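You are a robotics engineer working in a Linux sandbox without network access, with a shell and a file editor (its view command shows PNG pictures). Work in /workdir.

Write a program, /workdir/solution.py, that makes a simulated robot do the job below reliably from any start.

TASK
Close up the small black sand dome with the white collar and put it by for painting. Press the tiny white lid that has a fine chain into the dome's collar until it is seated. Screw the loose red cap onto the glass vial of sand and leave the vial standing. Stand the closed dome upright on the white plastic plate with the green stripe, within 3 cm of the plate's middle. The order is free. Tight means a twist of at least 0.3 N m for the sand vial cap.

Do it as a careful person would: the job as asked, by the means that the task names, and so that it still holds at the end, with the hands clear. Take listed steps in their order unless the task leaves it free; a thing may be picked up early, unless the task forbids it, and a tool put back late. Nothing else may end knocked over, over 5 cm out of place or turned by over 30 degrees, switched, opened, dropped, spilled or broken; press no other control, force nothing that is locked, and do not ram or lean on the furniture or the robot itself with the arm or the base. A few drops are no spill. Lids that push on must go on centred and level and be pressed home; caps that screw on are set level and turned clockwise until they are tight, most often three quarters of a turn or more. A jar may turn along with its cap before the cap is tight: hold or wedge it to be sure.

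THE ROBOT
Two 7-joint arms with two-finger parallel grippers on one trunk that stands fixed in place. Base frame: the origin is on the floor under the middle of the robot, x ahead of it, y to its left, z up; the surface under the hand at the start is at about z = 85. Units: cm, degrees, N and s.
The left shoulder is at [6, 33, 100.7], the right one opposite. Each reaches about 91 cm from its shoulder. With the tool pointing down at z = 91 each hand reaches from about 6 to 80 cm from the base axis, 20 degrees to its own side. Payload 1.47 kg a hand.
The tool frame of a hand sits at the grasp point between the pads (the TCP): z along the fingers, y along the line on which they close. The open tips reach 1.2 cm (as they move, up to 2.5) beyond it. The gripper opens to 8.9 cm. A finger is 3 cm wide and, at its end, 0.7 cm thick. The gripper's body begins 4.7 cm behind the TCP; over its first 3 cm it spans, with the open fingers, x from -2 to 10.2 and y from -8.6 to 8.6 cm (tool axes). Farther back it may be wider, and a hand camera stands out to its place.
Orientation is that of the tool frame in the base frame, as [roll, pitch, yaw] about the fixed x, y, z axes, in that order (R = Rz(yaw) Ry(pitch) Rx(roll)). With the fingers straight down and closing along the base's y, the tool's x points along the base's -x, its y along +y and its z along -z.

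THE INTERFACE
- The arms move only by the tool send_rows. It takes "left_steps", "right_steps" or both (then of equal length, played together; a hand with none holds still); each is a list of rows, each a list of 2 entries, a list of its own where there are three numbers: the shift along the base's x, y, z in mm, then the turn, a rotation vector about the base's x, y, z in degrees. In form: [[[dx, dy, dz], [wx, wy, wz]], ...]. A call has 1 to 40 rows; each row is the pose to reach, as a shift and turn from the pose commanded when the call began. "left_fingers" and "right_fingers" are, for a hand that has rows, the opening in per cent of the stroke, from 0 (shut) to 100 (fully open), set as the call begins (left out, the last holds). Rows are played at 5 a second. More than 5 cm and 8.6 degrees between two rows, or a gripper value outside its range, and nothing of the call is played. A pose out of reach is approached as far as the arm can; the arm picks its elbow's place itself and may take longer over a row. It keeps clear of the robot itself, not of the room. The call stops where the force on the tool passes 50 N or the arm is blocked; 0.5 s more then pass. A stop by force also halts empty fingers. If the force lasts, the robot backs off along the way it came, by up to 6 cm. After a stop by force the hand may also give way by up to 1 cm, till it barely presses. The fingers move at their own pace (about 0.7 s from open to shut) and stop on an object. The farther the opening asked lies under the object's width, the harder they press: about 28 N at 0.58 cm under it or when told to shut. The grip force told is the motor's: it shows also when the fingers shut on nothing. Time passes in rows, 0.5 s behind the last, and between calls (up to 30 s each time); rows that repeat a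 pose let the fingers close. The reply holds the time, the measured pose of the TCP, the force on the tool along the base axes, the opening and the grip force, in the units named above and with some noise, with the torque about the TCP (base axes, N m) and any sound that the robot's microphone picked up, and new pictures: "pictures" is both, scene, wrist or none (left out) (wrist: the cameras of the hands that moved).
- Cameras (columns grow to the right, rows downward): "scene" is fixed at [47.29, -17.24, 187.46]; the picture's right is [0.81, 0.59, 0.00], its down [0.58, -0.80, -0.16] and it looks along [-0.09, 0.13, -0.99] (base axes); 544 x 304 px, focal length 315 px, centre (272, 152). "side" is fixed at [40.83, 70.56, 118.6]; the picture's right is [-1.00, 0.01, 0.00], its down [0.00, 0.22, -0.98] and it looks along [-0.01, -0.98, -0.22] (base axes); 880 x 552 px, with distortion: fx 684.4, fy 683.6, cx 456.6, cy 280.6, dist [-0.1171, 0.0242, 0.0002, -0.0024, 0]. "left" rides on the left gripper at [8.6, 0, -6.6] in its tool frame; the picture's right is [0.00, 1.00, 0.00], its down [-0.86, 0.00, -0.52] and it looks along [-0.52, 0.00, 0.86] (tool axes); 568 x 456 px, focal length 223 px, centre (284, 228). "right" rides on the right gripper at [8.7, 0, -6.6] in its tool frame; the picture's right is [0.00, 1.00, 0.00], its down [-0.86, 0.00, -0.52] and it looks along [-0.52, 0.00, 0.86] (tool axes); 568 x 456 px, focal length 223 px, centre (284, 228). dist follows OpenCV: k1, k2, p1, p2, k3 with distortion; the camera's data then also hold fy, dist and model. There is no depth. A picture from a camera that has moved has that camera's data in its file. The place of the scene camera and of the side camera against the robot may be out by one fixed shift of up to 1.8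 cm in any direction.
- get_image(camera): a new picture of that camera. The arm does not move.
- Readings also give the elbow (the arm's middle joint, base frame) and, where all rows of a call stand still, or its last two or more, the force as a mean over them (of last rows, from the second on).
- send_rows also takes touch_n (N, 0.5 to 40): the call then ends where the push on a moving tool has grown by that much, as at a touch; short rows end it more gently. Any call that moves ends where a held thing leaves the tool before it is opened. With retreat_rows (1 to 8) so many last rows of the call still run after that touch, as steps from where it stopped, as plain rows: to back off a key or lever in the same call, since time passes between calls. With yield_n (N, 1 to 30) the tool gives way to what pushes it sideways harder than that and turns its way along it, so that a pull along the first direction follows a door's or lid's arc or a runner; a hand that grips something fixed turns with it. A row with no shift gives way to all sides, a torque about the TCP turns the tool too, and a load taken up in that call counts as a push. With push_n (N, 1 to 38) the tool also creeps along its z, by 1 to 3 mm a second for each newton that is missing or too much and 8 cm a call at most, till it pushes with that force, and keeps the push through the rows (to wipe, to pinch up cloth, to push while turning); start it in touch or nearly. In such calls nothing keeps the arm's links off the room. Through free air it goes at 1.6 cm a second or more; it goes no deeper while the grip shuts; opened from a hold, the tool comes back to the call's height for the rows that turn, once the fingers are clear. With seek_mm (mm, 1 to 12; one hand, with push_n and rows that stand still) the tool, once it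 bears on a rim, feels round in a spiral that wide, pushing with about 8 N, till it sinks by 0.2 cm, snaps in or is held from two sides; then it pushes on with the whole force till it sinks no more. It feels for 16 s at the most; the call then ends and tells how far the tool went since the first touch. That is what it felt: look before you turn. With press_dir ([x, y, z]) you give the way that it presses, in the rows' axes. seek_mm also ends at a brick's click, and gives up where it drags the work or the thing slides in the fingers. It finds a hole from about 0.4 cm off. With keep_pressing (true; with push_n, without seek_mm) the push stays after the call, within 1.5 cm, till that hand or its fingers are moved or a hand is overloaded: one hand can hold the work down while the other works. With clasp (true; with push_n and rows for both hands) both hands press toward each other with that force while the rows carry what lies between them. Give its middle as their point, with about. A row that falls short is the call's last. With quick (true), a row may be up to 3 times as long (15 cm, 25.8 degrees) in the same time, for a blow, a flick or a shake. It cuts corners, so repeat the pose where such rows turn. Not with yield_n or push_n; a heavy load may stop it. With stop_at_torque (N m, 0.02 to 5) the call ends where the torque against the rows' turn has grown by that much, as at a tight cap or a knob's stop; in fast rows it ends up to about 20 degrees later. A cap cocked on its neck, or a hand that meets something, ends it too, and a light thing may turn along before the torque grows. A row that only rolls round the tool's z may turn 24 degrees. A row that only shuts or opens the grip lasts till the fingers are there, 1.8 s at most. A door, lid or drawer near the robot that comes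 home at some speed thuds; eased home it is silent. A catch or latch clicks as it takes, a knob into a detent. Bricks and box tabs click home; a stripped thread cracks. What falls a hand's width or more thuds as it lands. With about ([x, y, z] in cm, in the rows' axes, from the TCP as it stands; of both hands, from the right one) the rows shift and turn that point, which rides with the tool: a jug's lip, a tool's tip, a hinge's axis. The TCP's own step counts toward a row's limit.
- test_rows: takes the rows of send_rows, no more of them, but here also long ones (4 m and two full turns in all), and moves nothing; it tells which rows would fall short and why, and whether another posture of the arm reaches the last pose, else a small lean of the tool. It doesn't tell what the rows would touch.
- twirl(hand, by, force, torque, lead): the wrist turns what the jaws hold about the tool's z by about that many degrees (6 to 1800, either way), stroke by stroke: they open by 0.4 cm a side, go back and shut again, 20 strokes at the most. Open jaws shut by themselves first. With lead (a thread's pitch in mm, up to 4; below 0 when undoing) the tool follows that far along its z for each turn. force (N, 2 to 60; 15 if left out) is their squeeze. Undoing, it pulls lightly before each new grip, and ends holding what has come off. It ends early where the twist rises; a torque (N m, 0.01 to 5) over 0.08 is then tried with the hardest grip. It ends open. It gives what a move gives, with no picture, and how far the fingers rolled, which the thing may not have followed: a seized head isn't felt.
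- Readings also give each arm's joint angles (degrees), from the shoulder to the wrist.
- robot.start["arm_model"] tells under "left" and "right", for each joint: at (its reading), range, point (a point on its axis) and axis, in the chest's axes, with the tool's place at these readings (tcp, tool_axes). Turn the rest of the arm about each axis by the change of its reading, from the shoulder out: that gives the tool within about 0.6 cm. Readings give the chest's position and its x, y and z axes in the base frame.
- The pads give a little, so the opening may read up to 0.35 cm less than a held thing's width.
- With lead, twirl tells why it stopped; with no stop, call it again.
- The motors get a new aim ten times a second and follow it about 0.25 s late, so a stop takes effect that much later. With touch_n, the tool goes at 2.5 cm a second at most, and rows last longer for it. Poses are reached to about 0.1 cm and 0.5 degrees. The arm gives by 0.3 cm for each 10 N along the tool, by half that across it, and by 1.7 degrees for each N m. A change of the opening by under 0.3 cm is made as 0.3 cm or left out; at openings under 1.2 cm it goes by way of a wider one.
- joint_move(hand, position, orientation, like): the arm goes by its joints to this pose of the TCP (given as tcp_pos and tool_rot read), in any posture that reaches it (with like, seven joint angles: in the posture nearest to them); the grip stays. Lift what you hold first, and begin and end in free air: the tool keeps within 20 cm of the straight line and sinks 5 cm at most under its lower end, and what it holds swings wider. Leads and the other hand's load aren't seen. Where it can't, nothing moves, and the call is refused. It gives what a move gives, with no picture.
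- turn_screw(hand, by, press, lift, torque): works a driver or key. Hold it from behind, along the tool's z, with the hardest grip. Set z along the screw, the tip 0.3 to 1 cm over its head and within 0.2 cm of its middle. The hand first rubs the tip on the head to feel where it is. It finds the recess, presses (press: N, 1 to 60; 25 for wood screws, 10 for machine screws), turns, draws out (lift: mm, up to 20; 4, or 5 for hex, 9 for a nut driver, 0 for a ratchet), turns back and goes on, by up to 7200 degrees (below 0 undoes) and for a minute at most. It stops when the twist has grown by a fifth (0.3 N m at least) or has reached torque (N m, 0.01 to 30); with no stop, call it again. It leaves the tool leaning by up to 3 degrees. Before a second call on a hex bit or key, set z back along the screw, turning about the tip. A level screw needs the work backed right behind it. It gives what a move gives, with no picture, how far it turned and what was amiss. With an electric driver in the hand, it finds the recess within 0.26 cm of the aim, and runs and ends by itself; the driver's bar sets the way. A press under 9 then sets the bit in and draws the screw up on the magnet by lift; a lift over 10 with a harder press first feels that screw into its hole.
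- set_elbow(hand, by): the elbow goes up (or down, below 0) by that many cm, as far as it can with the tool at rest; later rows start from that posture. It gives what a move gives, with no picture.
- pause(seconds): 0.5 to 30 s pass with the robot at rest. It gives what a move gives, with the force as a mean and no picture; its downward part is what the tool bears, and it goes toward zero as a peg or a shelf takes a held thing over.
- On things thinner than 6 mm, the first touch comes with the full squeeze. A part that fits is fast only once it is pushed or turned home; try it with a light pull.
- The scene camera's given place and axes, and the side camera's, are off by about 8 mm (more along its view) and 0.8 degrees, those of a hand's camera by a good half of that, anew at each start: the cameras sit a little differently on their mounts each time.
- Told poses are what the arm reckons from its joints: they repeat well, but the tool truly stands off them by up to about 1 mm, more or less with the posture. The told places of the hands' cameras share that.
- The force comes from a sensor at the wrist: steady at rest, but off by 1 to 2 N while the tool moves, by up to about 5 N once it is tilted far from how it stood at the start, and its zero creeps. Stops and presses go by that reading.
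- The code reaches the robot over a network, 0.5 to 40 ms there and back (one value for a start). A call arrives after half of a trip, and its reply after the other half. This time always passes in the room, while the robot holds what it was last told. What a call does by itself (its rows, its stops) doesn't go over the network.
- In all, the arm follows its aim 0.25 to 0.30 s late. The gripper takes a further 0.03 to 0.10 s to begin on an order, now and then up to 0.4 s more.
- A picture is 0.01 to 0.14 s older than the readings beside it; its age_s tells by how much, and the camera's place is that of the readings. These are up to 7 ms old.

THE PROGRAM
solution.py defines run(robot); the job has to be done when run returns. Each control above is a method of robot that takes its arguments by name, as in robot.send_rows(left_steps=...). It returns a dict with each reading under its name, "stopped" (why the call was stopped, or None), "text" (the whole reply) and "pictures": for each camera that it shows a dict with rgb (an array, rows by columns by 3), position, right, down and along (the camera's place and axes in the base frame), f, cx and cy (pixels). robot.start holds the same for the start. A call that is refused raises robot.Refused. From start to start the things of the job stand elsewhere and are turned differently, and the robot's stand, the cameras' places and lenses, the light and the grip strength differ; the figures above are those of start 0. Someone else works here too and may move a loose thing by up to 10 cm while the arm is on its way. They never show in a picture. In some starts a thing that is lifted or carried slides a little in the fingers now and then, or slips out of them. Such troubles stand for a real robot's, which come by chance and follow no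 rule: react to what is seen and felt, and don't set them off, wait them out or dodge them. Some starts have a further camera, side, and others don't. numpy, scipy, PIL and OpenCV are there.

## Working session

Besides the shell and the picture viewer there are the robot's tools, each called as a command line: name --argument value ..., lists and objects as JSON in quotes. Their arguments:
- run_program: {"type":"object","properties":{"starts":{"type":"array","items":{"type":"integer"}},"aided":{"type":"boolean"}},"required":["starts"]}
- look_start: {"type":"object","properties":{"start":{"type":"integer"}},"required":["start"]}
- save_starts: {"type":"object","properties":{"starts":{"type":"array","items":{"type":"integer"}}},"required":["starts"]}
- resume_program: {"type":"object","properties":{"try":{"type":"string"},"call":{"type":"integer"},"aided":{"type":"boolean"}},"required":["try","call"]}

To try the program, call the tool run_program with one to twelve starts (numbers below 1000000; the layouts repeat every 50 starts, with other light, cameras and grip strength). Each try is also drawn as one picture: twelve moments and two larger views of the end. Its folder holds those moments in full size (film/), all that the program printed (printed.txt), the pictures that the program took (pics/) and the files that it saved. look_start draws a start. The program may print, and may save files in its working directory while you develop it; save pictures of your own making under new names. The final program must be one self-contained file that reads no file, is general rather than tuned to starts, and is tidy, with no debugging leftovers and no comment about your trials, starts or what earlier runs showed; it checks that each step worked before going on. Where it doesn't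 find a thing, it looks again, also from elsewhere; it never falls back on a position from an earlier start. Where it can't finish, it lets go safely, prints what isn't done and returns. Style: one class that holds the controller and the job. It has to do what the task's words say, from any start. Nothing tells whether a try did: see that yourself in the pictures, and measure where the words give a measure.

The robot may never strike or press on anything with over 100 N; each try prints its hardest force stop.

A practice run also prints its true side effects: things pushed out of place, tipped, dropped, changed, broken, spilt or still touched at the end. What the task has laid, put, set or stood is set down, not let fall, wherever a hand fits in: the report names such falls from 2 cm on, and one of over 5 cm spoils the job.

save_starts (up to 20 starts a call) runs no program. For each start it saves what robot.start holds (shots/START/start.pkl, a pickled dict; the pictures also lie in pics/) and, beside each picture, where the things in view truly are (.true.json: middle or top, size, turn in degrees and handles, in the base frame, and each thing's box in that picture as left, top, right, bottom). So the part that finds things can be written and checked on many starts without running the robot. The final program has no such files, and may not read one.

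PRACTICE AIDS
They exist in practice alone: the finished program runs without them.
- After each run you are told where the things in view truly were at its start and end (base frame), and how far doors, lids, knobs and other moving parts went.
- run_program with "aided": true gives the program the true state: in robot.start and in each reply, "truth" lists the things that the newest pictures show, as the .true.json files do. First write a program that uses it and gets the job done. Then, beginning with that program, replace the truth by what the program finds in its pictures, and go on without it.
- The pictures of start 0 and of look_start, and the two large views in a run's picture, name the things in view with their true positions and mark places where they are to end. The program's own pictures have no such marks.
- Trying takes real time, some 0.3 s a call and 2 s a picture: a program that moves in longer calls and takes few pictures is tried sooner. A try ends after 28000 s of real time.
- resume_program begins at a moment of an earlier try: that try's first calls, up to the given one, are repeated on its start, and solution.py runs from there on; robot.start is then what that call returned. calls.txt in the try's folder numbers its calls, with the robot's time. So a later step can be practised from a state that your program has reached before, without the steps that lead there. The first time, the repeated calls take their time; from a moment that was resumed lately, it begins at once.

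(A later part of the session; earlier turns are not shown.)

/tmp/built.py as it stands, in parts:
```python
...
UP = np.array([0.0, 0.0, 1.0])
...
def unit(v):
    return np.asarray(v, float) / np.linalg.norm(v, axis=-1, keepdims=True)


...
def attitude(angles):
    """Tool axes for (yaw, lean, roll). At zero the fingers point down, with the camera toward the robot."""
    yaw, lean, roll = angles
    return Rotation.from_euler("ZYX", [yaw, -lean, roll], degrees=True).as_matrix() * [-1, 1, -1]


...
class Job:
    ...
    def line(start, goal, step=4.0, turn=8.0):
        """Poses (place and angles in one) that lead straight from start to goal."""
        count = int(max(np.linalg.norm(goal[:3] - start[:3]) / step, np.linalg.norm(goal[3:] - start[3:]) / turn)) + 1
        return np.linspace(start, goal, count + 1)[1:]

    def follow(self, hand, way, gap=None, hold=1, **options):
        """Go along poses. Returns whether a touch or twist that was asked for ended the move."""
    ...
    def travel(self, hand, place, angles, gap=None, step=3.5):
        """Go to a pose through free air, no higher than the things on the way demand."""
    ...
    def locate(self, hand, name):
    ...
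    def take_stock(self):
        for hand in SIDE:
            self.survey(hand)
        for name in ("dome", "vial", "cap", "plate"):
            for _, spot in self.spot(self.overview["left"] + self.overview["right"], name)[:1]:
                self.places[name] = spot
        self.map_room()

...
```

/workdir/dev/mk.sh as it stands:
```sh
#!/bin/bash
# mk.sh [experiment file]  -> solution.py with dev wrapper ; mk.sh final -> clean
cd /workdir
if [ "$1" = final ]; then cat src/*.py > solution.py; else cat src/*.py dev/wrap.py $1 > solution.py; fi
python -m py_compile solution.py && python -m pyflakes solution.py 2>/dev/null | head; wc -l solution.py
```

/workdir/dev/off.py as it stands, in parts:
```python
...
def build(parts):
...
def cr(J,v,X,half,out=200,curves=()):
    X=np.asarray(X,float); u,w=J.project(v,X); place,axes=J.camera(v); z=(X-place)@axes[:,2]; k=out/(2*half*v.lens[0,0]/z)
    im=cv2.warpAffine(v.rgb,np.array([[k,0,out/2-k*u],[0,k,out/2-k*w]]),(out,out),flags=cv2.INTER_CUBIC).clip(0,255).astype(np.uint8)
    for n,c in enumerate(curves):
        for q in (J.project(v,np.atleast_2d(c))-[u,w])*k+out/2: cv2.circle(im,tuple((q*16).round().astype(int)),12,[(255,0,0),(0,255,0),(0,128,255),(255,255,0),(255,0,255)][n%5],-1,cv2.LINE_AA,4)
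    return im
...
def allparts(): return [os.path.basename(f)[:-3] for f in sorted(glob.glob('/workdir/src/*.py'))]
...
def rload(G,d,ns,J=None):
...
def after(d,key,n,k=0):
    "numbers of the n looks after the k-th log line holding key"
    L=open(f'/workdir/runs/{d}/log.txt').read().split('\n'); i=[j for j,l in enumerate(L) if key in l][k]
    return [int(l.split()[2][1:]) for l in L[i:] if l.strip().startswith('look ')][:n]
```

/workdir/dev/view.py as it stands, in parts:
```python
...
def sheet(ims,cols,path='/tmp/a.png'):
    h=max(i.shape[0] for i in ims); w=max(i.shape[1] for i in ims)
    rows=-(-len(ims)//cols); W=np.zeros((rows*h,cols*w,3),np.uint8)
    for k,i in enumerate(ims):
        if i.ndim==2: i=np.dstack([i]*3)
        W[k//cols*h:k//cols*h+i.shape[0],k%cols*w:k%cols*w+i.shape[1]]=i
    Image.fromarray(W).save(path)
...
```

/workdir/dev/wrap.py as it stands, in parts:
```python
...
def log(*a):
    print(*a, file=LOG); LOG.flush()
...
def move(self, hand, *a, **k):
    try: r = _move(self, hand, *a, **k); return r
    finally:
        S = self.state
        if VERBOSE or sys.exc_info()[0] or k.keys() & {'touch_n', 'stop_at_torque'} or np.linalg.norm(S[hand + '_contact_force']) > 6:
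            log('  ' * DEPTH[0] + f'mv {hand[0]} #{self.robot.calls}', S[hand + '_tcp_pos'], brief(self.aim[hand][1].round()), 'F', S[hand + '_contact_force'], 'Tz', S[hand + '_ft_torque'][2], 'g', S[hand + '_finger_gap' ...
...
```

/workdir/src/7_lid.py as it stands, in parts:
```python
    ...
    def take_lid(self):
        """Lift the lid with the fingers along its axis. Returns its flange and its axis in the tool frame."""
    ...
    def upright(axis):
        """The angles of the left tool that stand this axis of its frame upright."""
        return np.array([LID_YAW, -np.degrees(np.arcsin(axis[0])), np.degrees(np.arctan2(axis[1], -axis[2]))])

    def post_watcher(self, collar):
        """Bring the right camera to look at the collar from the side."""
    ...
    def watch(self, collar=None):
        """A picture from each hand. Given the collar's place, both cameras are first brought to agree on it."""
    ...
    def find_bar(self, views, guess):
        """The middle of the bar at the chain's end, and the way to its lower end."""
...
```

run_program --starts '[0,5,14]' --aided true

```text
start 0: the program ran to its end; ended at 265 s after 124 calls; force stops 0; side effects: sand dome/cap is still touched; picture: runs/032_start0/film.png
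truly, at the start (base frame, cm): sand dome middle [36.9, 5.0, 87.2], turned -89.0 degrees; sand vial middle [33.6, -18.5, 88.3], turned 174.0 degrees; styrene plate middle [45.9, -35.5, 85.2], turned 99.0 degrees; sand vial cap middle [51.0, -23.0, 85.5], turned -90.0 degrees; brass wire offcut middle [56.0, -3.5, 85.2], turned -88.0 degrees; fine paint brush middle [59.9, -27.3, 85.3], turned 82.0 degrees; pin vice middle [56.7, -15.3, 85.4], turned 84.0 degrees; soft dusting brush middle [64.5, -29.0, 85.5], turned 96.0 degrees; sanding block middle [61.0, -45.0, 86.5], turned -82.0 degrees; engine black jar lid middle [70.0, -18.0, 88.8], turned -90.0 degrees; ruled memo pad middle [64.7, 13.5, 85.2], turned -128.0 degrees
truly, at the end (base frame, cm): sand dome middle [36.9, 5.0, 87.2], turned -89.0 degrees; sand vial middle [33.6, -18.5, 88.3], turned 174.0 degrees; styrene plate middle [45.9, -35.5, 85.2], turned 99.0 degrees; chained dome lid middle [36.5, 5.0, 92.0], turned -117.0 degrees; lid chain toggle middle [36.4, 4.9, 89.6], turned to -110.0 degrees (shut 0.0, open 110.0); brass wire offcut middle [56.0, -3.5, 85.2], turned -88.0 degrees; sand vial cap middle [51.0, -23.0, 85.5], turned -90.0 degrees; pin vice middle [56.7, -15.3, 85.4], turned 84.0 degrees; ruled memo pad middle [64.7, 13.5, 85.2], turned -128.0 degrees; red marking pen middle [63.7, 22.6, 85.3], turned 136.0 degrees; steam dome middle [69.5, 10.6, 89.4], turned -124.0 degrees; needle file middle [56.7, 33.5, 85.1], turned -86.0 degrees; small parts bag middle [67.4, 21.4, 85.2]; fine paint brush middle [59.9, -27.3, 85.3], turned 82.0 degrees; glue cap middle [72.2, 18.7, 92.0], turned -78.0 degrees; glue bottle middle [72.2, 18.7, 89.1], turned -78.0 degrees
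truly, parts that move: lid chain toggle turns from 0 (shut) to 110 (open) degrees: -9.2 at the start, -110 to 10.3 on the way, -110 at the end; parts box lid turns from 0 (shut) to 105 (open) degrees: -0 at the start, -0 to -0 on the way, -0 at the end; smokebox door turns from 0 (shut) to 100 (open) degrees: 0 at the start, 0 to 0 on the way, 0 at the end; locomotive bell turns from 0 (shut) to 50 (open) degrees: 0 at the start, 0 to 0 on the way, 0 at the end; leading wheels turns from 0 (shut) to 360 (open) degrees: -0 at the start, -0 to -0 on the way, -0 at the end; second lid chain link turns from 0 (shut) to 110 (open) degrees: 1 at the start, 0 to 1 on the way, 0 at the end

start 5: the program ran to its end; ended at 264 s after 126 calls; force stops 0; side effects: sand dome/cap is still touched; picture: runs/032_start5/film.png
truly, at the start (base frame, cm): sand dome middle [57.2, -5.8, 87.2], turned 63.0 degrees; sand vial middle [51.2, -13.2, 88.3], turned -29.0 degrees; styrene plate middle [44.3, -27.5, 85.2], turned -175.0 degrees; sand vial cap middle [56.0, -23.0, 85.5], turned -90.0 degrees; pin vice middle [61.7, -15.3, 85.4], turned 84.0 degrees; fine paint brush middle [64.9, -27.4, 85.3], turned 82.0 degrees
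truly, at the end (base frame, cm): sand dome middle [57.2, -5.8, 87.2], turned 63.0 degrees; sand vial middle [51.2, -13.2, 88.3], turned -29.0 degrees; styrene plate middle [44.3, -27.5, 85.2], turned -175.0 degrees; chained dome lid middle [57.0, -5.9, 92.0], turned -112.0 degrees; lid chain toggle middle [56.8, -6.0, 89.5], turned to -110.0 degrees (shut 0.0, open 110.0); brass wire offcut middle [61.0, -3.5, 85.2], turned -88.0 degrees; sand vial cap middle [56.0, -23.0, 85.5], turned -90.0 degrees; pin vice middle [61.7, -15.3, 85.4], turned 84.0 degrees; fine paint brush middle [64.9, -27.4, 85.3], turned 82.0 degrees; engine black jar lid middle [75.0, -18.0, 88.8], turned -90.0 degrees; engine black paint jar middle [75.0, -18.0, 87.0], turned -90.0 degrees; soft dusting brush middle [69.5, -29.0, 85.5], turned 96.0 degrees; steam dome middle [74.4, 10.6, 89.4], turned -124.0 degrees; ruled memo pad middle [69.7, 13.5, 85.2], turned -128.0 degrees; cement brush cap middle [80.6, 13.7, 88.3], turned -94.0 degrees; cement bottle middle [80.6, 13.7, 86.9], turned -94.0 degrees
truly, parts that move: lid chain toggle turns from 0 (shut) to 110 (open) degrees: -9.2 at the start, -110 to 19.3 on the way, -110 at the end; smokebox door turns from 0 (shut) to 100 (open) degrees: 0 at the start, 0 to 0 on the way, 0 at the end; leading wheels turns from 0 (shut) to 360 (open) degrees: -0 at the start, -0 to -0 on the way, -0 at the end; parts box lid turns from 0 (shut) to 105 (open) degrees: -0 at the start, -0 to -0 on the way, -0 at the end; first lid chain link turns from 0 (shut) to 110 (open) degrees: -40.5 at the start, -42.3 to -40.5 on the way, -41.6 at the end; second lid chain link turns from 0 (shut) to 110 (open) degrees: -0.7 at the start, -0.7 to 0.4 on the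 way, -0 at the end

start 14: the program ran to its end; ended at 271 s after 126 calls; force stops 0; side effects: sand dome/cap is still touched; picture: runs/032_start14/film.png
truly, at the start (base frame, cm): sand dome middle [31.0, 1.3, 87.2], turned -70.0 degrees; sand vial middle [34.0, -19.1, 88.3], turned 54.0 degrees; styrene plate middle [36.2, -12.1, 85.2], turned -3.0 degrees; sand vial cap middle [46.0, -23.0, 85.5], turned -90.0 degrees; brass wire offcut middle [51.0, -3.5, 85.2], turned -88.0 degrees; pin vice middle [51.7, -15.3, 85.4], turned 84.0 degrees; fine paint brush middle [54.9, -27.3, 85.3], turned 82.0 degrees; soft dusting brush middle [59.5, -29.0, 85.5], turned 96.0 degrees; ruled memo pad middle [59.7, 13.5, 85.2], turned -128.0 degrees; steam dome middle [64.4, 10.6, 89.4], turned -124.0 degrees; engine black jar lid middle [65.0, -18.0, 88.8], turned -90.0 degrees; lid chain toggle middle [61.9, 15.4, 85.6], turned to -9.2 degrees (shut 0.0, open 110.0); sanding block middle [56.0, -45.0, 86.5], turned -82.0 degrees; red marking pen middle [58.7, 22.6, 85.3], turned 136.0 degrees; chained dome lid middle [63.6, 16.3, 86.0], turned 19.0 degrees; engine black paint jar middle [65.0, -18.0, 87.0], turned -90.0 degrees
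truly, at the end (base frame, cm): sand dome middle [31.0, 1.3, 87.2], turned -70.0 degrees; sand vial middle [34.0, -19.1, 88.3], turned 54.0 degrees; styrene plate middle [36.2, -12.1, 85.2], turned -3.0 degrees; chained dome lid middle [31.2, 1.9, 91.8], turned -112.0 degrees; lid chain toggle middle [31.0, 1.8, 89.6], turned to -1.1 degrees (shut 0.0, open 110.0); brass wire offcut middle [51.0, -3.5, 85.2], turned -88.0 degrees; pin vice middle [51.7, -15.3, 85.4], turned 84.0 degrees; sand vial cap middle [46.0, -23.0, 85.5], turned -90.0 degrees; ruled memo pad middle [59.7, 13.5, 85.2], turned -128.0 degrees; steam dome middle [64.5, 10.6, 89.4], turned -124.0 degrees; red marking pen middle [58.7, 22.6, 85.3], turned 136.0 degrees; needle file middle [51.7, 33.5, 85.1], turned -86.0 degrees; small parts bag middle [62.4, 21.4, 85.2]; glue cap middle [67.2, 18.7, 92.0], turned -78.0 degrees; glue bottle middle [67.2, 18.7, 89.1], turned -78.0 degrees; engine black jar lid middle [65.0, -18.0, 88.8], turned -90.0 degrees
truly, parts that move: lid chain toggle turns from 0 (shut) to 110 (open) degrees: -9.2 at the start, -13.1 to 32.4 on the way, -1.1 at the end; parts box lid turns from 0 (shut) to 105 (open) degrees: -0 at the start, -0 to -0 on the way, -0 at the end; smokebox door turns from 0 (shut) to 100 (open) degrees: 0 at the start, 0 to 0 on the way, 0 at the end; leading wheels turns from 0 (shut) to 360 (open) degrees: -0 at the start, -0 to -0 on the way, -0 at the end; first driving wheels turns from 0 (shut) to 360 (open) degrees: -0 at the start, -0 to -0 on the way, -0 at the end; first lid chain link turns from 0 (shut) to 110 (open) degrees: -48.9 at the start, -48.9 to -41.8 on the way, -43.1 at the end
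```

```bash
cd /workdir/dev; grep -h "RES\|<grip" ../runs/032_start*/log.txt; cat > t.py <<'E'
from off import *
import re
G=build(allparts())
ims=[]
for s in (0,5,14):
  d=f'032_start{s}'; ns=after(d,'>post_watcher',60); J,V=rload(G,d,ns); c=J.places['dome'][:3]+[0,0,.7]
  V=V[2:]
  L=[v for v in V if v.hand=='left']; Rr=[v for v in V if v.hand=='right']
  for k in (1,2): ims+=[np.rot90(cr(J,v,c,2,190),3).copy() for v in Rr[k::3]]
sheet(ims,7)
E
python t.py
```

```text
  <grip_lid = ([-0.93 -0.    1.84],[-0.23 -0.21 -0.95]) (0.0s)
RES 0.45 0 [ 0.93  0.31 -0.18] [-0.08 -0.19  0.06] [-0.37 -0.03  0.17]
RES 0.3 0 [ 0.9   0.43 -0.1 ] [-0.14 -0.17  0.1 ] [-0.17 -0.13  0.17]
RES 0.6 0 [ 0.9   0.41 -0.11] [-0.09 -0.19  0.1 ] [-0.17 -0.23 -0.23]
RES 0.75 0 [ 0.83  0.35 -0.42] [-0.04 -0.24  0.11] [-0.77 -0.23  0.17]
RES 0.45 0.2 [ 0.33  0.94 -0.07] [-0.09 -0.18  0.07] [ 0.13 -0.43  0.17]
RES 0.4 0 [ 0.91  0.42 -0.09] [-0.11 -0.18  0.08] [-0.37 -0.13  0.17]
RES 0.5 -0.15 [ 0.86  0.5  -0.08] [-0.07 -0.2   0.09] [-0.47 -0.13  0.17]
  <grip_lid = ([-1.11 -0.    1.95],[-0.22 -0.3  -0.93]) (0.0s)
RES 0.45 0 [ 0.2  -0.97 -0.12] [-0.16  0.02  0.26] [0.03 0.27 0.29]
RES 0.3 0 [ 0.2  -0.98 -0.04] [-0.14 -0.11  0.29] [-0.07  0.27  0.29]
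RES 0.6 0 [ 0.19 -0.98 -0.09] [-0.15 -0.09  0.27] [-0.17  0.67  0.29]
RES 0.75 0 [ 0.21 -0.98 -0.01] [-0.13 -0.14  0.33] [-0.17  0.77  0.29]
RES 0.45 0.2 [-0.27  0.93 -0.23] [-0.14 -0.32  0.14] [ 0.23 -0.13  0.29]
RES 0.4 0 [ 0.21 -0.97 -0.06] [-0.15 -0.05  0.27] [-0.07  0.37  0.29]
RES 0.5 -0.15 [ 0.26 -0.97 -0.04] [-0.16 -0.11  0.28] [0.03 0.57 0.29]
  <grip_lid = ([-1.06 -0.    1.94],[-0.22 -0.31 -0.93]) (0.0s)
RES 0.45 0 [ 0.9   0.39 -0.2 ] [-0.18 -0.24  0.22] [-0.37 -0.06  0.24]
RES 0.3 0 [ 0.77  0.59 -0.25] [-0.24 -0.2   0.11] [-0.17  0.04  0.24]
RES 0.6 0 [ 0.87  0.49 -0.11] [-0.17 -0.27  0.17] [-0.57 -0.06  0.24]
RES 0.75 0 [ 0.82  0.56 -0.14] [-0.22 -0.22  0.13] [-0.67 -0.26  0.24]
RES 0.45 0.2 [ 0.83  0.55 -0.11] [-0.13 -0.2   0.18] [-0.37 -0.26  0.24]
RES 0.4 0 [ 0.75  0.64 -0.16] [-0.17 -0.18  0.12] [-0.27 -0.06  0.24]
RES 0.5 -0.15 [ 0.75  0.64 -0.18] [-0.23 -0.18  0.14] [-0.37 -0.16  0.14]
```

View /tmp/a.png

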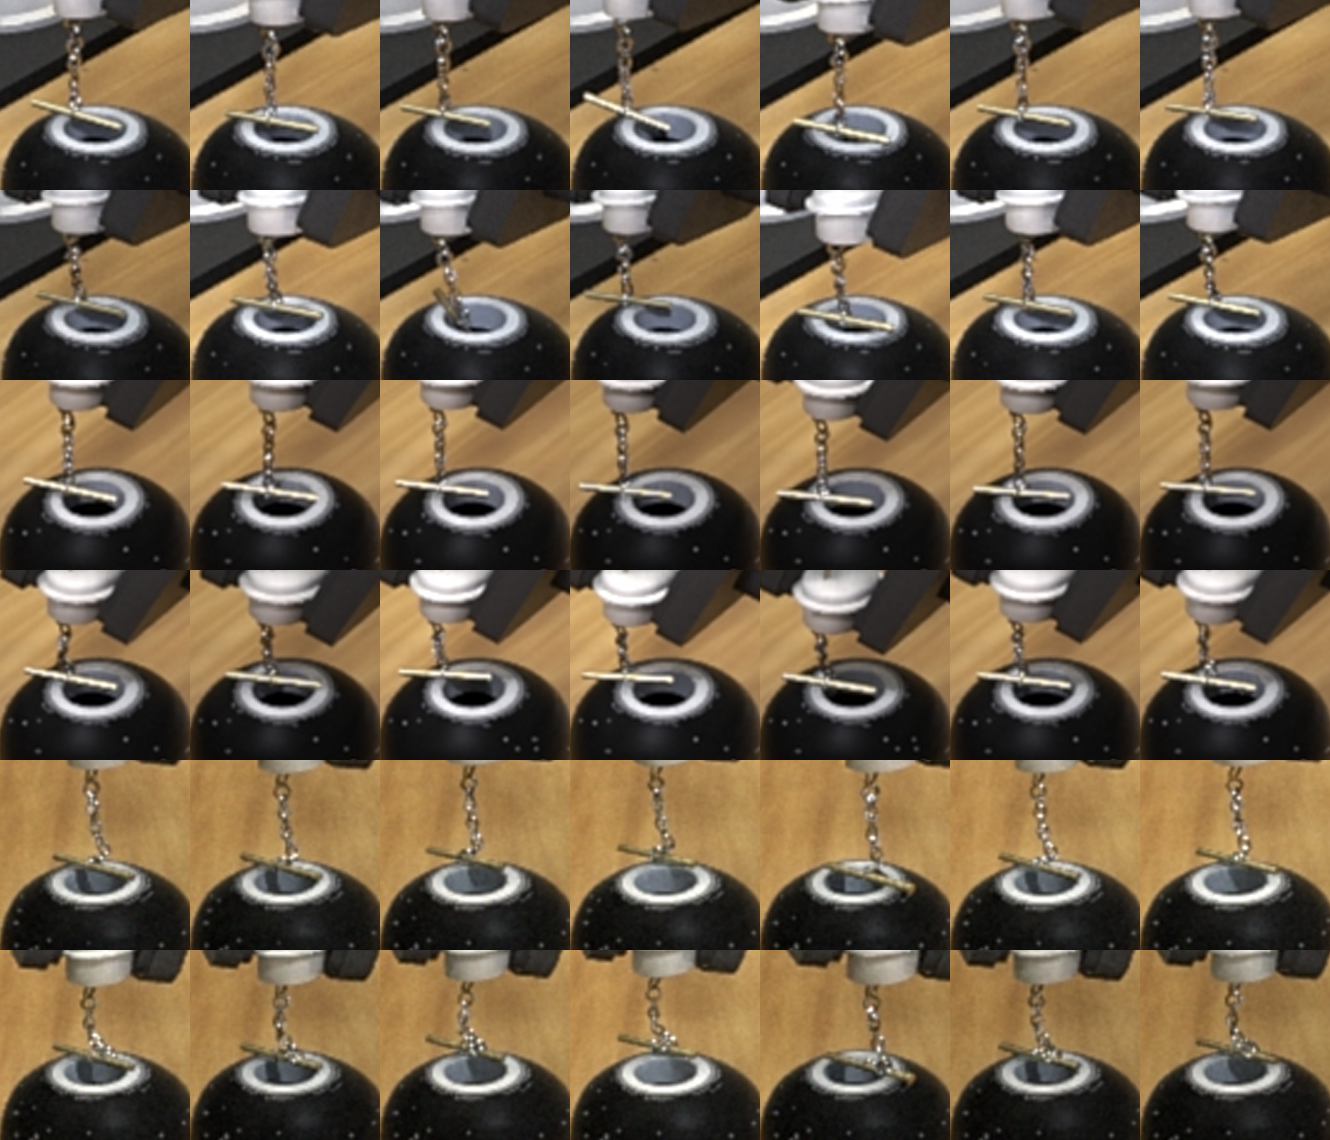

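```bash
cd /workdir/dev; cat > /tmp/x.py <<'E'
SHOW=('toggle',)
def main(J):
    J.take_stock()
    collar=J.locate('left','dome')[:3]
    flange,axis=J.take_lid()
    J.post_watcher(collar)
    a=J.upright(axis)
    def P(off,z): return np.r_[collar+UP*(3.2+z)+off-attitude(a)@flange,a]
    J.travel('left',P(0,2.2)[:3],a,step=2)
    J.watch(collar)
    S={'fast':[(2,1.2,.4),(2,-1.3,.25),(2,-1.3,9),(2,-1.3,9),(1.6,1.0,.9),(-.45,1.1,.7),(-.45,1.1,9),(-.4,.3,.3),(-.1,-.3,.2)],
       'slow':[(2,1.2,.4),(2,-1.3,.25),(2,-1.3,9),(2,-1.3,9),(1.6,1.0,.6),(-.5,1.1,.45),(-.5,1.1,9),(-.5,1.1,9),(-.45,.3,.2),(-.1,-.3,.12)],
       'drag':[(-1,1,.3),(-1,-.3,.15),(.4,-.3,.06),(0,-.3,.1)],
       'taut':[(-.9,1,.3),(-.9,.1,.15),(.6,.1,.06),(0,-.3,.08)],
       'fold':[(-.55,1,.3),(-.55,0,.15),(-1.5,-.8,.15),(-1.5,-.8,9),(-1.5,-.8,9),(-.5,.5,.3),(-.5,.5,9),(-.1,-.3,.12)]}
    for name in list(S)*3:
        J.move('left',P(0,1.8)[:3],step=.3,hold=30)
        c,d,m=J.find_bar(J.watch(),collar+1.8*UP); e=c-collar-1.8*UP
        u=unit(d*[1,1,0]); way=[np.concatenate(J.aim['left'])]
        for r,z,st in S[name]: way+=list(J.line(way[-1],P(u*r-e,z),st))
        way=np.array(way[1:])
        if len(way)>40: J.follow('left',way[:-38],hold=0); way=way[-38:]
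        J.follow('left',way,hold=0); V=J.watch()
        t=np.array(J.robot.T['lid chain toggle']['centre'])-collar
        log('RES',name,d,t,round(t@u,2),'IN' if t[2]<0.05 and np.hypot(*t[:2])<.55 else '--')
E
./mk.sh /tmp/x.py
```

```text
829 solution.py
```

run_program --starts '[0,5,14]' --aided true

```text
start 0: the program ran to its end; ended at 402 s after 149 calls; force stops 0; side effects: sand dome/cap is still touched; picture: runs/033_start0/film.png
truly, at the start (base frame, cm): sand dome middle [36.9, 5.0, 87.2], turned -89.0 degrees; sand vial middle [33.6, -18.5, 88.3], turned 174.0 degrees; styrene plate middle [45.9, -35.5, 85.2], turned 99.0 degrees; sand vial cap middle [51.0, -23.0, 85.5], turned -90.0 degrees; brass wire offcut middle [56.0, -3.5, 85.2], turned -88.0 degrees; fine paint brush middle [59.9, -27.3, 85.3], turned 82.0 degrees; pin vice middle [56.7, -15.3, 85.4], turned 84.0 degrees; soft dusting brush middle [64.5, -29.0, 85.5], turned 96.0 degrees; sanding block middle [61.0, -45.0, 86.5], turned -82.0 degrees; engine black jar lid middle [70.0, -18.0, 88.8], turned -90.0 degrees; ruled memo pad middle [64.7, 13.5, 85.2], turned -128.0 degrees
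truly, at the end (base frame, cm): sand dome middle [36.9, 5.0, 87.2], turned -89.0 degrees; sand vial middle [33.6, -18.5, 88.3], turned 174.0 degrees; styrene plate middle [45.9, -35.5, 85.2], turned 99.0 degrees; chained dome lid middle [37.1, 5.3, 91.9], turned -113.0 degrees; lid chain toggle middle [37.4, 5.2, 89.5], turned to 72.9 degrees (shut 0.0, open 110.0); brass wire offcut middle [56.0, -3.5, 85.2], turned -88.0 degrees; sand vial cap middle [51.0, -23.0, 85.5], turned -90.0 degrees; pin vice middle [56.7, -15.3, 85.4], turned 84.0 degrees; ruled memo pad middle [64.7, 13.5, 85.2], turned -128.0 degrees; red marking pen middle [63.7, 22.6, 85.3], turned 136.0 degrees; steam dome middle [69.5, 10.6, 89.4], turned -124.0 degrees; needle file middle [56.7, 33.5, 85.1], turned -86.0 degrees; small parts bag middle [67.4, 21.4, 85.2]; glue cap middle [72.2, 18.7, 92.0], turned -78.0 degrees; glue bottle middle [72.2, 18.7, 89.1], turned -78.0 degrees; fine paint brush middle [59.9, -27.3, 85.3], turned 82.0 degrees
truly, parts that move: lid chain toggle turns from 0 (shut) to 110 (open) degrees: -9.2 at the start, -45.1 to 110 on the way, 72.9 at the end; parts box lid turns from 0 (shut) to 105 (open) degrees: -0 at the start, -0 to -0 on the way, -0 at the end; smokebox door turns from 0 (shut) to 100 (open) degrees: 0 at the start, 0 to 0 on the way, 0 at the end; locomotive bell turns from 0 (shut) to 50 (open) degrees: 0 at the start, 0 to 0 on the way, 0 at the end; leading wheels turns from 0 (shut) to 360 (open) degrees: -0 at the start, -0 to -0 on the way, -0 at the end; first lid chain link turns from 0 (shut) to 110 (open) degrees: -38.5 at the start, -40.4 to -36.3 on the way, -36.3 at the end

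start 5: the program ran to its end; ended at 402 s after 151 calls; force stops 0; side effects: sand dome/cap is still touched; picture: runs/033_start5/film.png
truly, at the start (base frame, cm): sand dome middle [57.2, -5.8, 87.2], turned 63.0 degrees; sand vial middle [51.2, -13.2, 88.3], turned -29.0 degrees; styrene plate middle [44.3, -27.5, 85.2], turned -175.0 degrees; sand vial cap middle [56.0, -23.0, 85.5], turned -90.0 degrees; pin vice middle [61.7, -15.3, 85.4], turned 84.0 degrees; fine paint brush middle [64.9, -27.4, 85.3], turned 82.0 degrees
truly, at the end (base frame, cm): sand dome middle [57.2, -5.8, 87.2], turned 63.0 degrees; sand vial middle [51.2, -13.2, 88.3], turned -29.0 degrees; styrene plate middle [44.3, -27.5, 85.2], turned -175.0 degrees; chained dome lid middle [57.2, -5.8, 92.1], turned -111.0 degrees; lid chain toggle middle [56.8, -6.2, 89.6], turned to -32.6 degrees (shut 0.0, open 110.0); brass wire offcut middle [61.0, -3.5, 85.2], turned -88.0 degrees; pin vice middle [61.7, -15.3, 85.4], turned 84.0 degrees; sand vial cap middle [56.0, -23.0, 85.5], turned -90.0 degrees; steam dome middle [74.4, 10.6, 89.4], turned -124.0 degrees; engine black jar lid middle [75.0, -18.0, 88.8], turned -90.0 degrees; ruled memo pad middle [69.7, 13.5, 85.2], turned -128.0 degrees; engine black paint jar middle [75.0, -18.0, 87.0], turned -90.0 degrees; fine paint brush middle [64.9, -27.4, 85.3], turned 82.0 degrees; soft dusting brush middle [69.5, -29.0, 85.5], turned 96.0 degrees; cement brush cap middle [80.6, 13.7, 88.3], turned -94.0 degrees; cement bottle middle [80.6, 13.7, 86.9], turned -94.0 degrees
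truly, parts that move: lid chain toggle turns from 0 (shut) to 110 (open) degrees: -9.2 at the start, -110 to 20.3 on the way, -32.6 at the end; smokebox door turns from 0 (shut) to 100 (open) degrees: 0 at the start, 0 to 0 on the way, 0 at the end; leading wheels turns from 0 (shut) to 360 (open) degrees: -0 at the start, -0 to -0 on the way, -0 at the end; parts box lid turns from 0 (shut) to 105 (open) degrees: -0 at the start, -0 to -0 on the way, -0 at the end; first lid chain link turns from 0 (shut) to 110 (open) degrees: -34.4 at the start, -46.9 to -31.3 on the way, -36.9 at the end; third lid chain link turns from 0 (shut) to 110 (open) degrees: 0.1 at the start, 0 to 0.4 on the way, 0.4 at the end; fifth lid chain link turns from 0 (shut) to 110 (open) degrees: 0.4 at the start, -0 to 0.4 on the way, -0 at the end

start 14: the program ran to its end; ended at 408 s after 156 calls; force stops 0; side effects: sand dome/cap is still touched; picture: runs/033_start14/film.png
truly, at the start (base frame, cm): sand dome middle [31.0, 1.3, 87.2], turned -70.0 degrees; sand vial middle [34.0, -19.1, 88.3], turned 54.0 degrees; styrene plate middle [36.2, -12.1, 85.2], turned -3.0 degrees; sand vial cap middle [46.0, -23.0, 85.5], turned -90.0 degrees; brass wire offcut middle [51.0, -3.5, 85.2], turned -88.0 degrees; pin vice middle [51.7, -15.3, 85.4], turned 84.0 degrees; fine paint brush middle [54.9, -27.3, 85.3], turned 82.0 degrees; soft dusting brush middle [59.5, -29.0, 85.5], turned 96.0 degrees; ruled memo pad middle [59.7, 13.5, 85.2], turned -128.0 degrees; steam dome middle [64.4, 10.6, 89.4], turned -124.0 degrees; engine black jar lid middle [65.0, -18.0, 88.8], turned -90.0 degrees; lid chain toggle middle [61.9, 15.4, 85.6], turned to -9.2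 degrees (shut 0.0, open 110.0); sanding block middle [56.0, -45.0, 86.5], turned -82.0 degrees; red marking pen middle [58.7, 22.6, 85.3], turned 136.0 degrees; chained dome lid middle [63.6, 16.3, 86.0], turned 19.0 degrees; engine black paint jar middle [65.0, -18.0, 87.0], turned -90.0 degrees
truly, at the end (base frame, cm): sand dome middle [31.0, 1.3, 87.2], turned -70.0 degrees; sand vial middle [34.0, -19.1, 88.3], turned 54.0 degrees; styrene plate middle [36.2, -12.1, 85.2], turned -3.0 degrees; chained dome lid middle [31.0, 1.4, 92.0], turned -110.0 degrees; lid chain toggle middle [30.9, 1.2, 89.0], turned to -2.2 degrees (shut 0.0, open 110.0); brass wire offcut middle [51.0, -3.5, 85.2], turned -88.0 degrees; pin vice middle [51.7, -15.3, 85.4], turned 84.0 degrees; sand vial cap middle [46.0, -23.0, 85.5], turned -90.0 degrees; ruled memo pad middle [59.7, 13.5, 85.2], turned -128.0 degrees; steam dome middle [64.4, 10.6, 89.4], turned -124.0 degrees; red marking pen middle [58.7, 22.6, 85.3], turned 136.0 degrees; needle file middle [51.7, 33.5, 85.1], turned -86.0 degrees; small parts bag middle [62.4, 21.4, 85.2]; glue cap middle [67.2, 18.7, 92.0], turned -78.0 degrees; glue bottle middle [67.2, 18.7, 89.1], turned -78.0 degrees; engine black jar lid middle [65.0, -18.0, 88.8], turned -90.0 degrees
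truly, parts that move: lid chain toggle turns from 0 (shut) to 110 (open) degrees: -9.2 at the start, -44.6 to 66.2 on the way, -2.2 at the end; parts box lid turns from 0 (shut) to 105 (open) degrees: -0 at the start, -0 to -0 on the way, -0 at the end; smokebox door turns from 0 (shut) to 100 (open) degrees: 0 at the start, 0 to 0 on the way, 0 at the end; leading wheels turns from 0 (shut) to 360 (open) degrees: -0 at the start, -0 to -0 on the way, -0 at the end; first driving wheels turns from 0 (shut) to 360 (open) degrees: -0 at the start, -0 to -0 on the way, -0 at the end; first lid chain link turns from 0 (shut) to 110 (open) degrees: -47.5 at the start, -52.3 to -46.5 on the way, -47.1 at the end
```

```bash
cd /workdir/dev; grep -h "RES\|<grip\|STOP" ../runs/033_start*/log.txt; cat > t.py <<'E'
from off import *
import re
G=build(allparts())
ims=[]
for s in (0,5,14):
  d=f'033_start{s}'; ns=after(d,'>post_watcher',70); J,V=rload(G,d,ns); c=J.places['dome'][:3]+[0,0,.7]
  V=V[2:]
  Rr=[v for v in V if v.hand=='right']
  row=[np.rot90(cr(J,v,c,2,140),3).copy() for v in Rr[1::2]]; ims+=row+[row[0]*0]*(20-len(row))
sheet(ims,10)
E
python t.py
```

```text
  <grip_lid = ([-1.01 -0.    1.91],[-0.22 -0.31 -0.93]) (0.0s)
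RES fast [ 0.94  0.27 -0.22] [-0.06 -0.14 -0.28] -0.09 IN
RES slow [ 0.84  0.37 -0.41] [-0.06 -0.14 -0.38] -0.11 IN
RES drag [ 0.83  0.31 -0.47] [ 0.14 -0.04 -0.38] 0.12 IN
RES taut [-0.84  0.43 -0.33] [ 0.04 -0.14 -0.38] -0.1 IN
RES fold [-0.8   0.48 -0.37] [ 0.24 -0.14  0.22] -0.28 --
RES fast [-0.8  -0.53 -0.27] [0.14 0.26 0.22] -0.26 --
RES slow [-0.82 -0.51 -0.25] [0.44 0.16 0.22] -0.46 --
RES drag [-0.7  -0.7  -0.16] [ 0.14 -0.14 -0.28] -0.0 IN
RES taut [-0.8  -0.53 -0.27] [ 0.14 -0.14 -0.28] -0.04 IN
RES fold [-0.79 -0.55 -0.29] [0.44 0.16 0.22] -0.46 --
RES fast [-0.84 -0.54 -0.1 ] [ 0.54 -0.34  0.22] -0.28 --
RES slow [-0.72 -0.66 -0.23] [ 0.14 -0.04 -0.28] -0.08 IN
RES drag [-0.83 -0.5  -0.27] [ 0.14 -0.14 -0.28] -0.05 IN
RES taut [-0.81 -0.54 -0.23] [ 0.04 -0.14 -0.28] 0.04 IN
RES fold [-0.8  -0.53 -0.3 ] [0.54 0.16 0.12] -0.54 --
  <grip_lid = ([-1.02  0.    1.94],[-0.24 -0.15 -0.96]) (0.0s)
RES fast [ 0.92  0.32 -0.24] [-0.08 -0.04 -0.21] -0.09 IN
RES slow [ 0.83  0.41 -0.38] [-0.08 -0.04 -0.21] -0.09 IN
RES drag [ 0.81  0.45 -0.38] [ 0.02 -0.04 -0.21] 0.0 IN
RES taut [-0.82  0.46 -0.33] [ 0.02 -0.04 -0.31] -0.04 IN
RES fold [-0.79  0.5  -0.36] [ 0.22 -0.04  0.29] -0.21 --
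RES fast [ 0.33  0.9  -0.27] [-0.08 -0.34  0.29] -0.34 --
RES slow [-0.77  0.56 -0.3 ] [ 0.22 -0.04 -0.21] -0.2 IN
RES drag [-0.76  0.51 -0.4 ] [ 0.82 -0.44  0.29] -0.93 --
RES taut [ 0.77 -0.62 -0.17] [ 0.02  0.06 -0.21] -0.02 IN
RES fold [ 0.77 -0.5  -0.4 ] [ 0.02  0.06 -0.21] -0.02 IN
RES fast [ 0.8  -0.47 -0.37] [ 0.02  0.06 -0.21] -0.01 IN
RES slow [ 0.77 -0.5  -0.39] [ 0.02 -0.04 -0.21] 0.04 IN
RES drag [ 0.79 -0.47 -0.39] [-0.08  0.06 -0.21] -0.1 IN
RES taut [ 0.77 -0.51 -0.38] [ 0.02  0.06 -0.21] -0.02 IN
RES fold [ 0.79 -0.47 -0.39] [-0.08 -0.04 -0.31] -0.05 IN
  <grip_lid = ([-1.02  0.    1.91],[-0.22 -0.31 -0.93]) (0.0s)
RES fast [ 0.9   0.35 -0.27] [-0.06 -0.04 -0.29] -0.07 IN
RES slow [ 0.32  0.73 -0.61] [-0.16 -0.64  0.21] -0.65 --
RES drag [ 0.3   0.75 -0.58] [ 0.04 -1.14  0.01] -1.04 --
RES taut [ 0.85  0.51 -0.15] [0.04 0.06 0.21] 0.06 --
RES fold [ 0.79  0.61 -0.04] [-0.36 -0.24  0.21] -0.43 --
RES fast [ 0.21  0.88 -0.42] [-0.06 -1.24 -0.09] -1.22 --
RES slow [ 0.18  0.81 -0.56] [ 0.04 -1.14  0.01] -1.1 --
RES drag [ 0.19  0.64 -0.74] [ 0.04 -1.34 -0.09] -1.27 --
RES taut [ 0.13  0.97 -0.2 ] [ 0.24 -0.24  0.21] -0.21 --
RES fold [ 0.13  0.97 -0.22] [-0.06 -1.24  0.01] -1.24 --
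RES fast [ 0.23  0.64 -0.73] [ 0.04 -1.34 -0.19] -1.25 --
RES slow [ 0.23  0.94 -0.25] [ 0.04 -1.14  0.01] -1.1 --
RES drag [-0.1  -0.89 -0.44] [ 0.14 -0.34 -0.79] 0.32 IN
RES taut [ 0.79 -0.11 -0.6 ] [ 0.44 -0.54  0.21] 0.51 --
RES fold [ 0.87  0.07 -0.49] [-0.36 -0.34  0.21] -0.39 --
```

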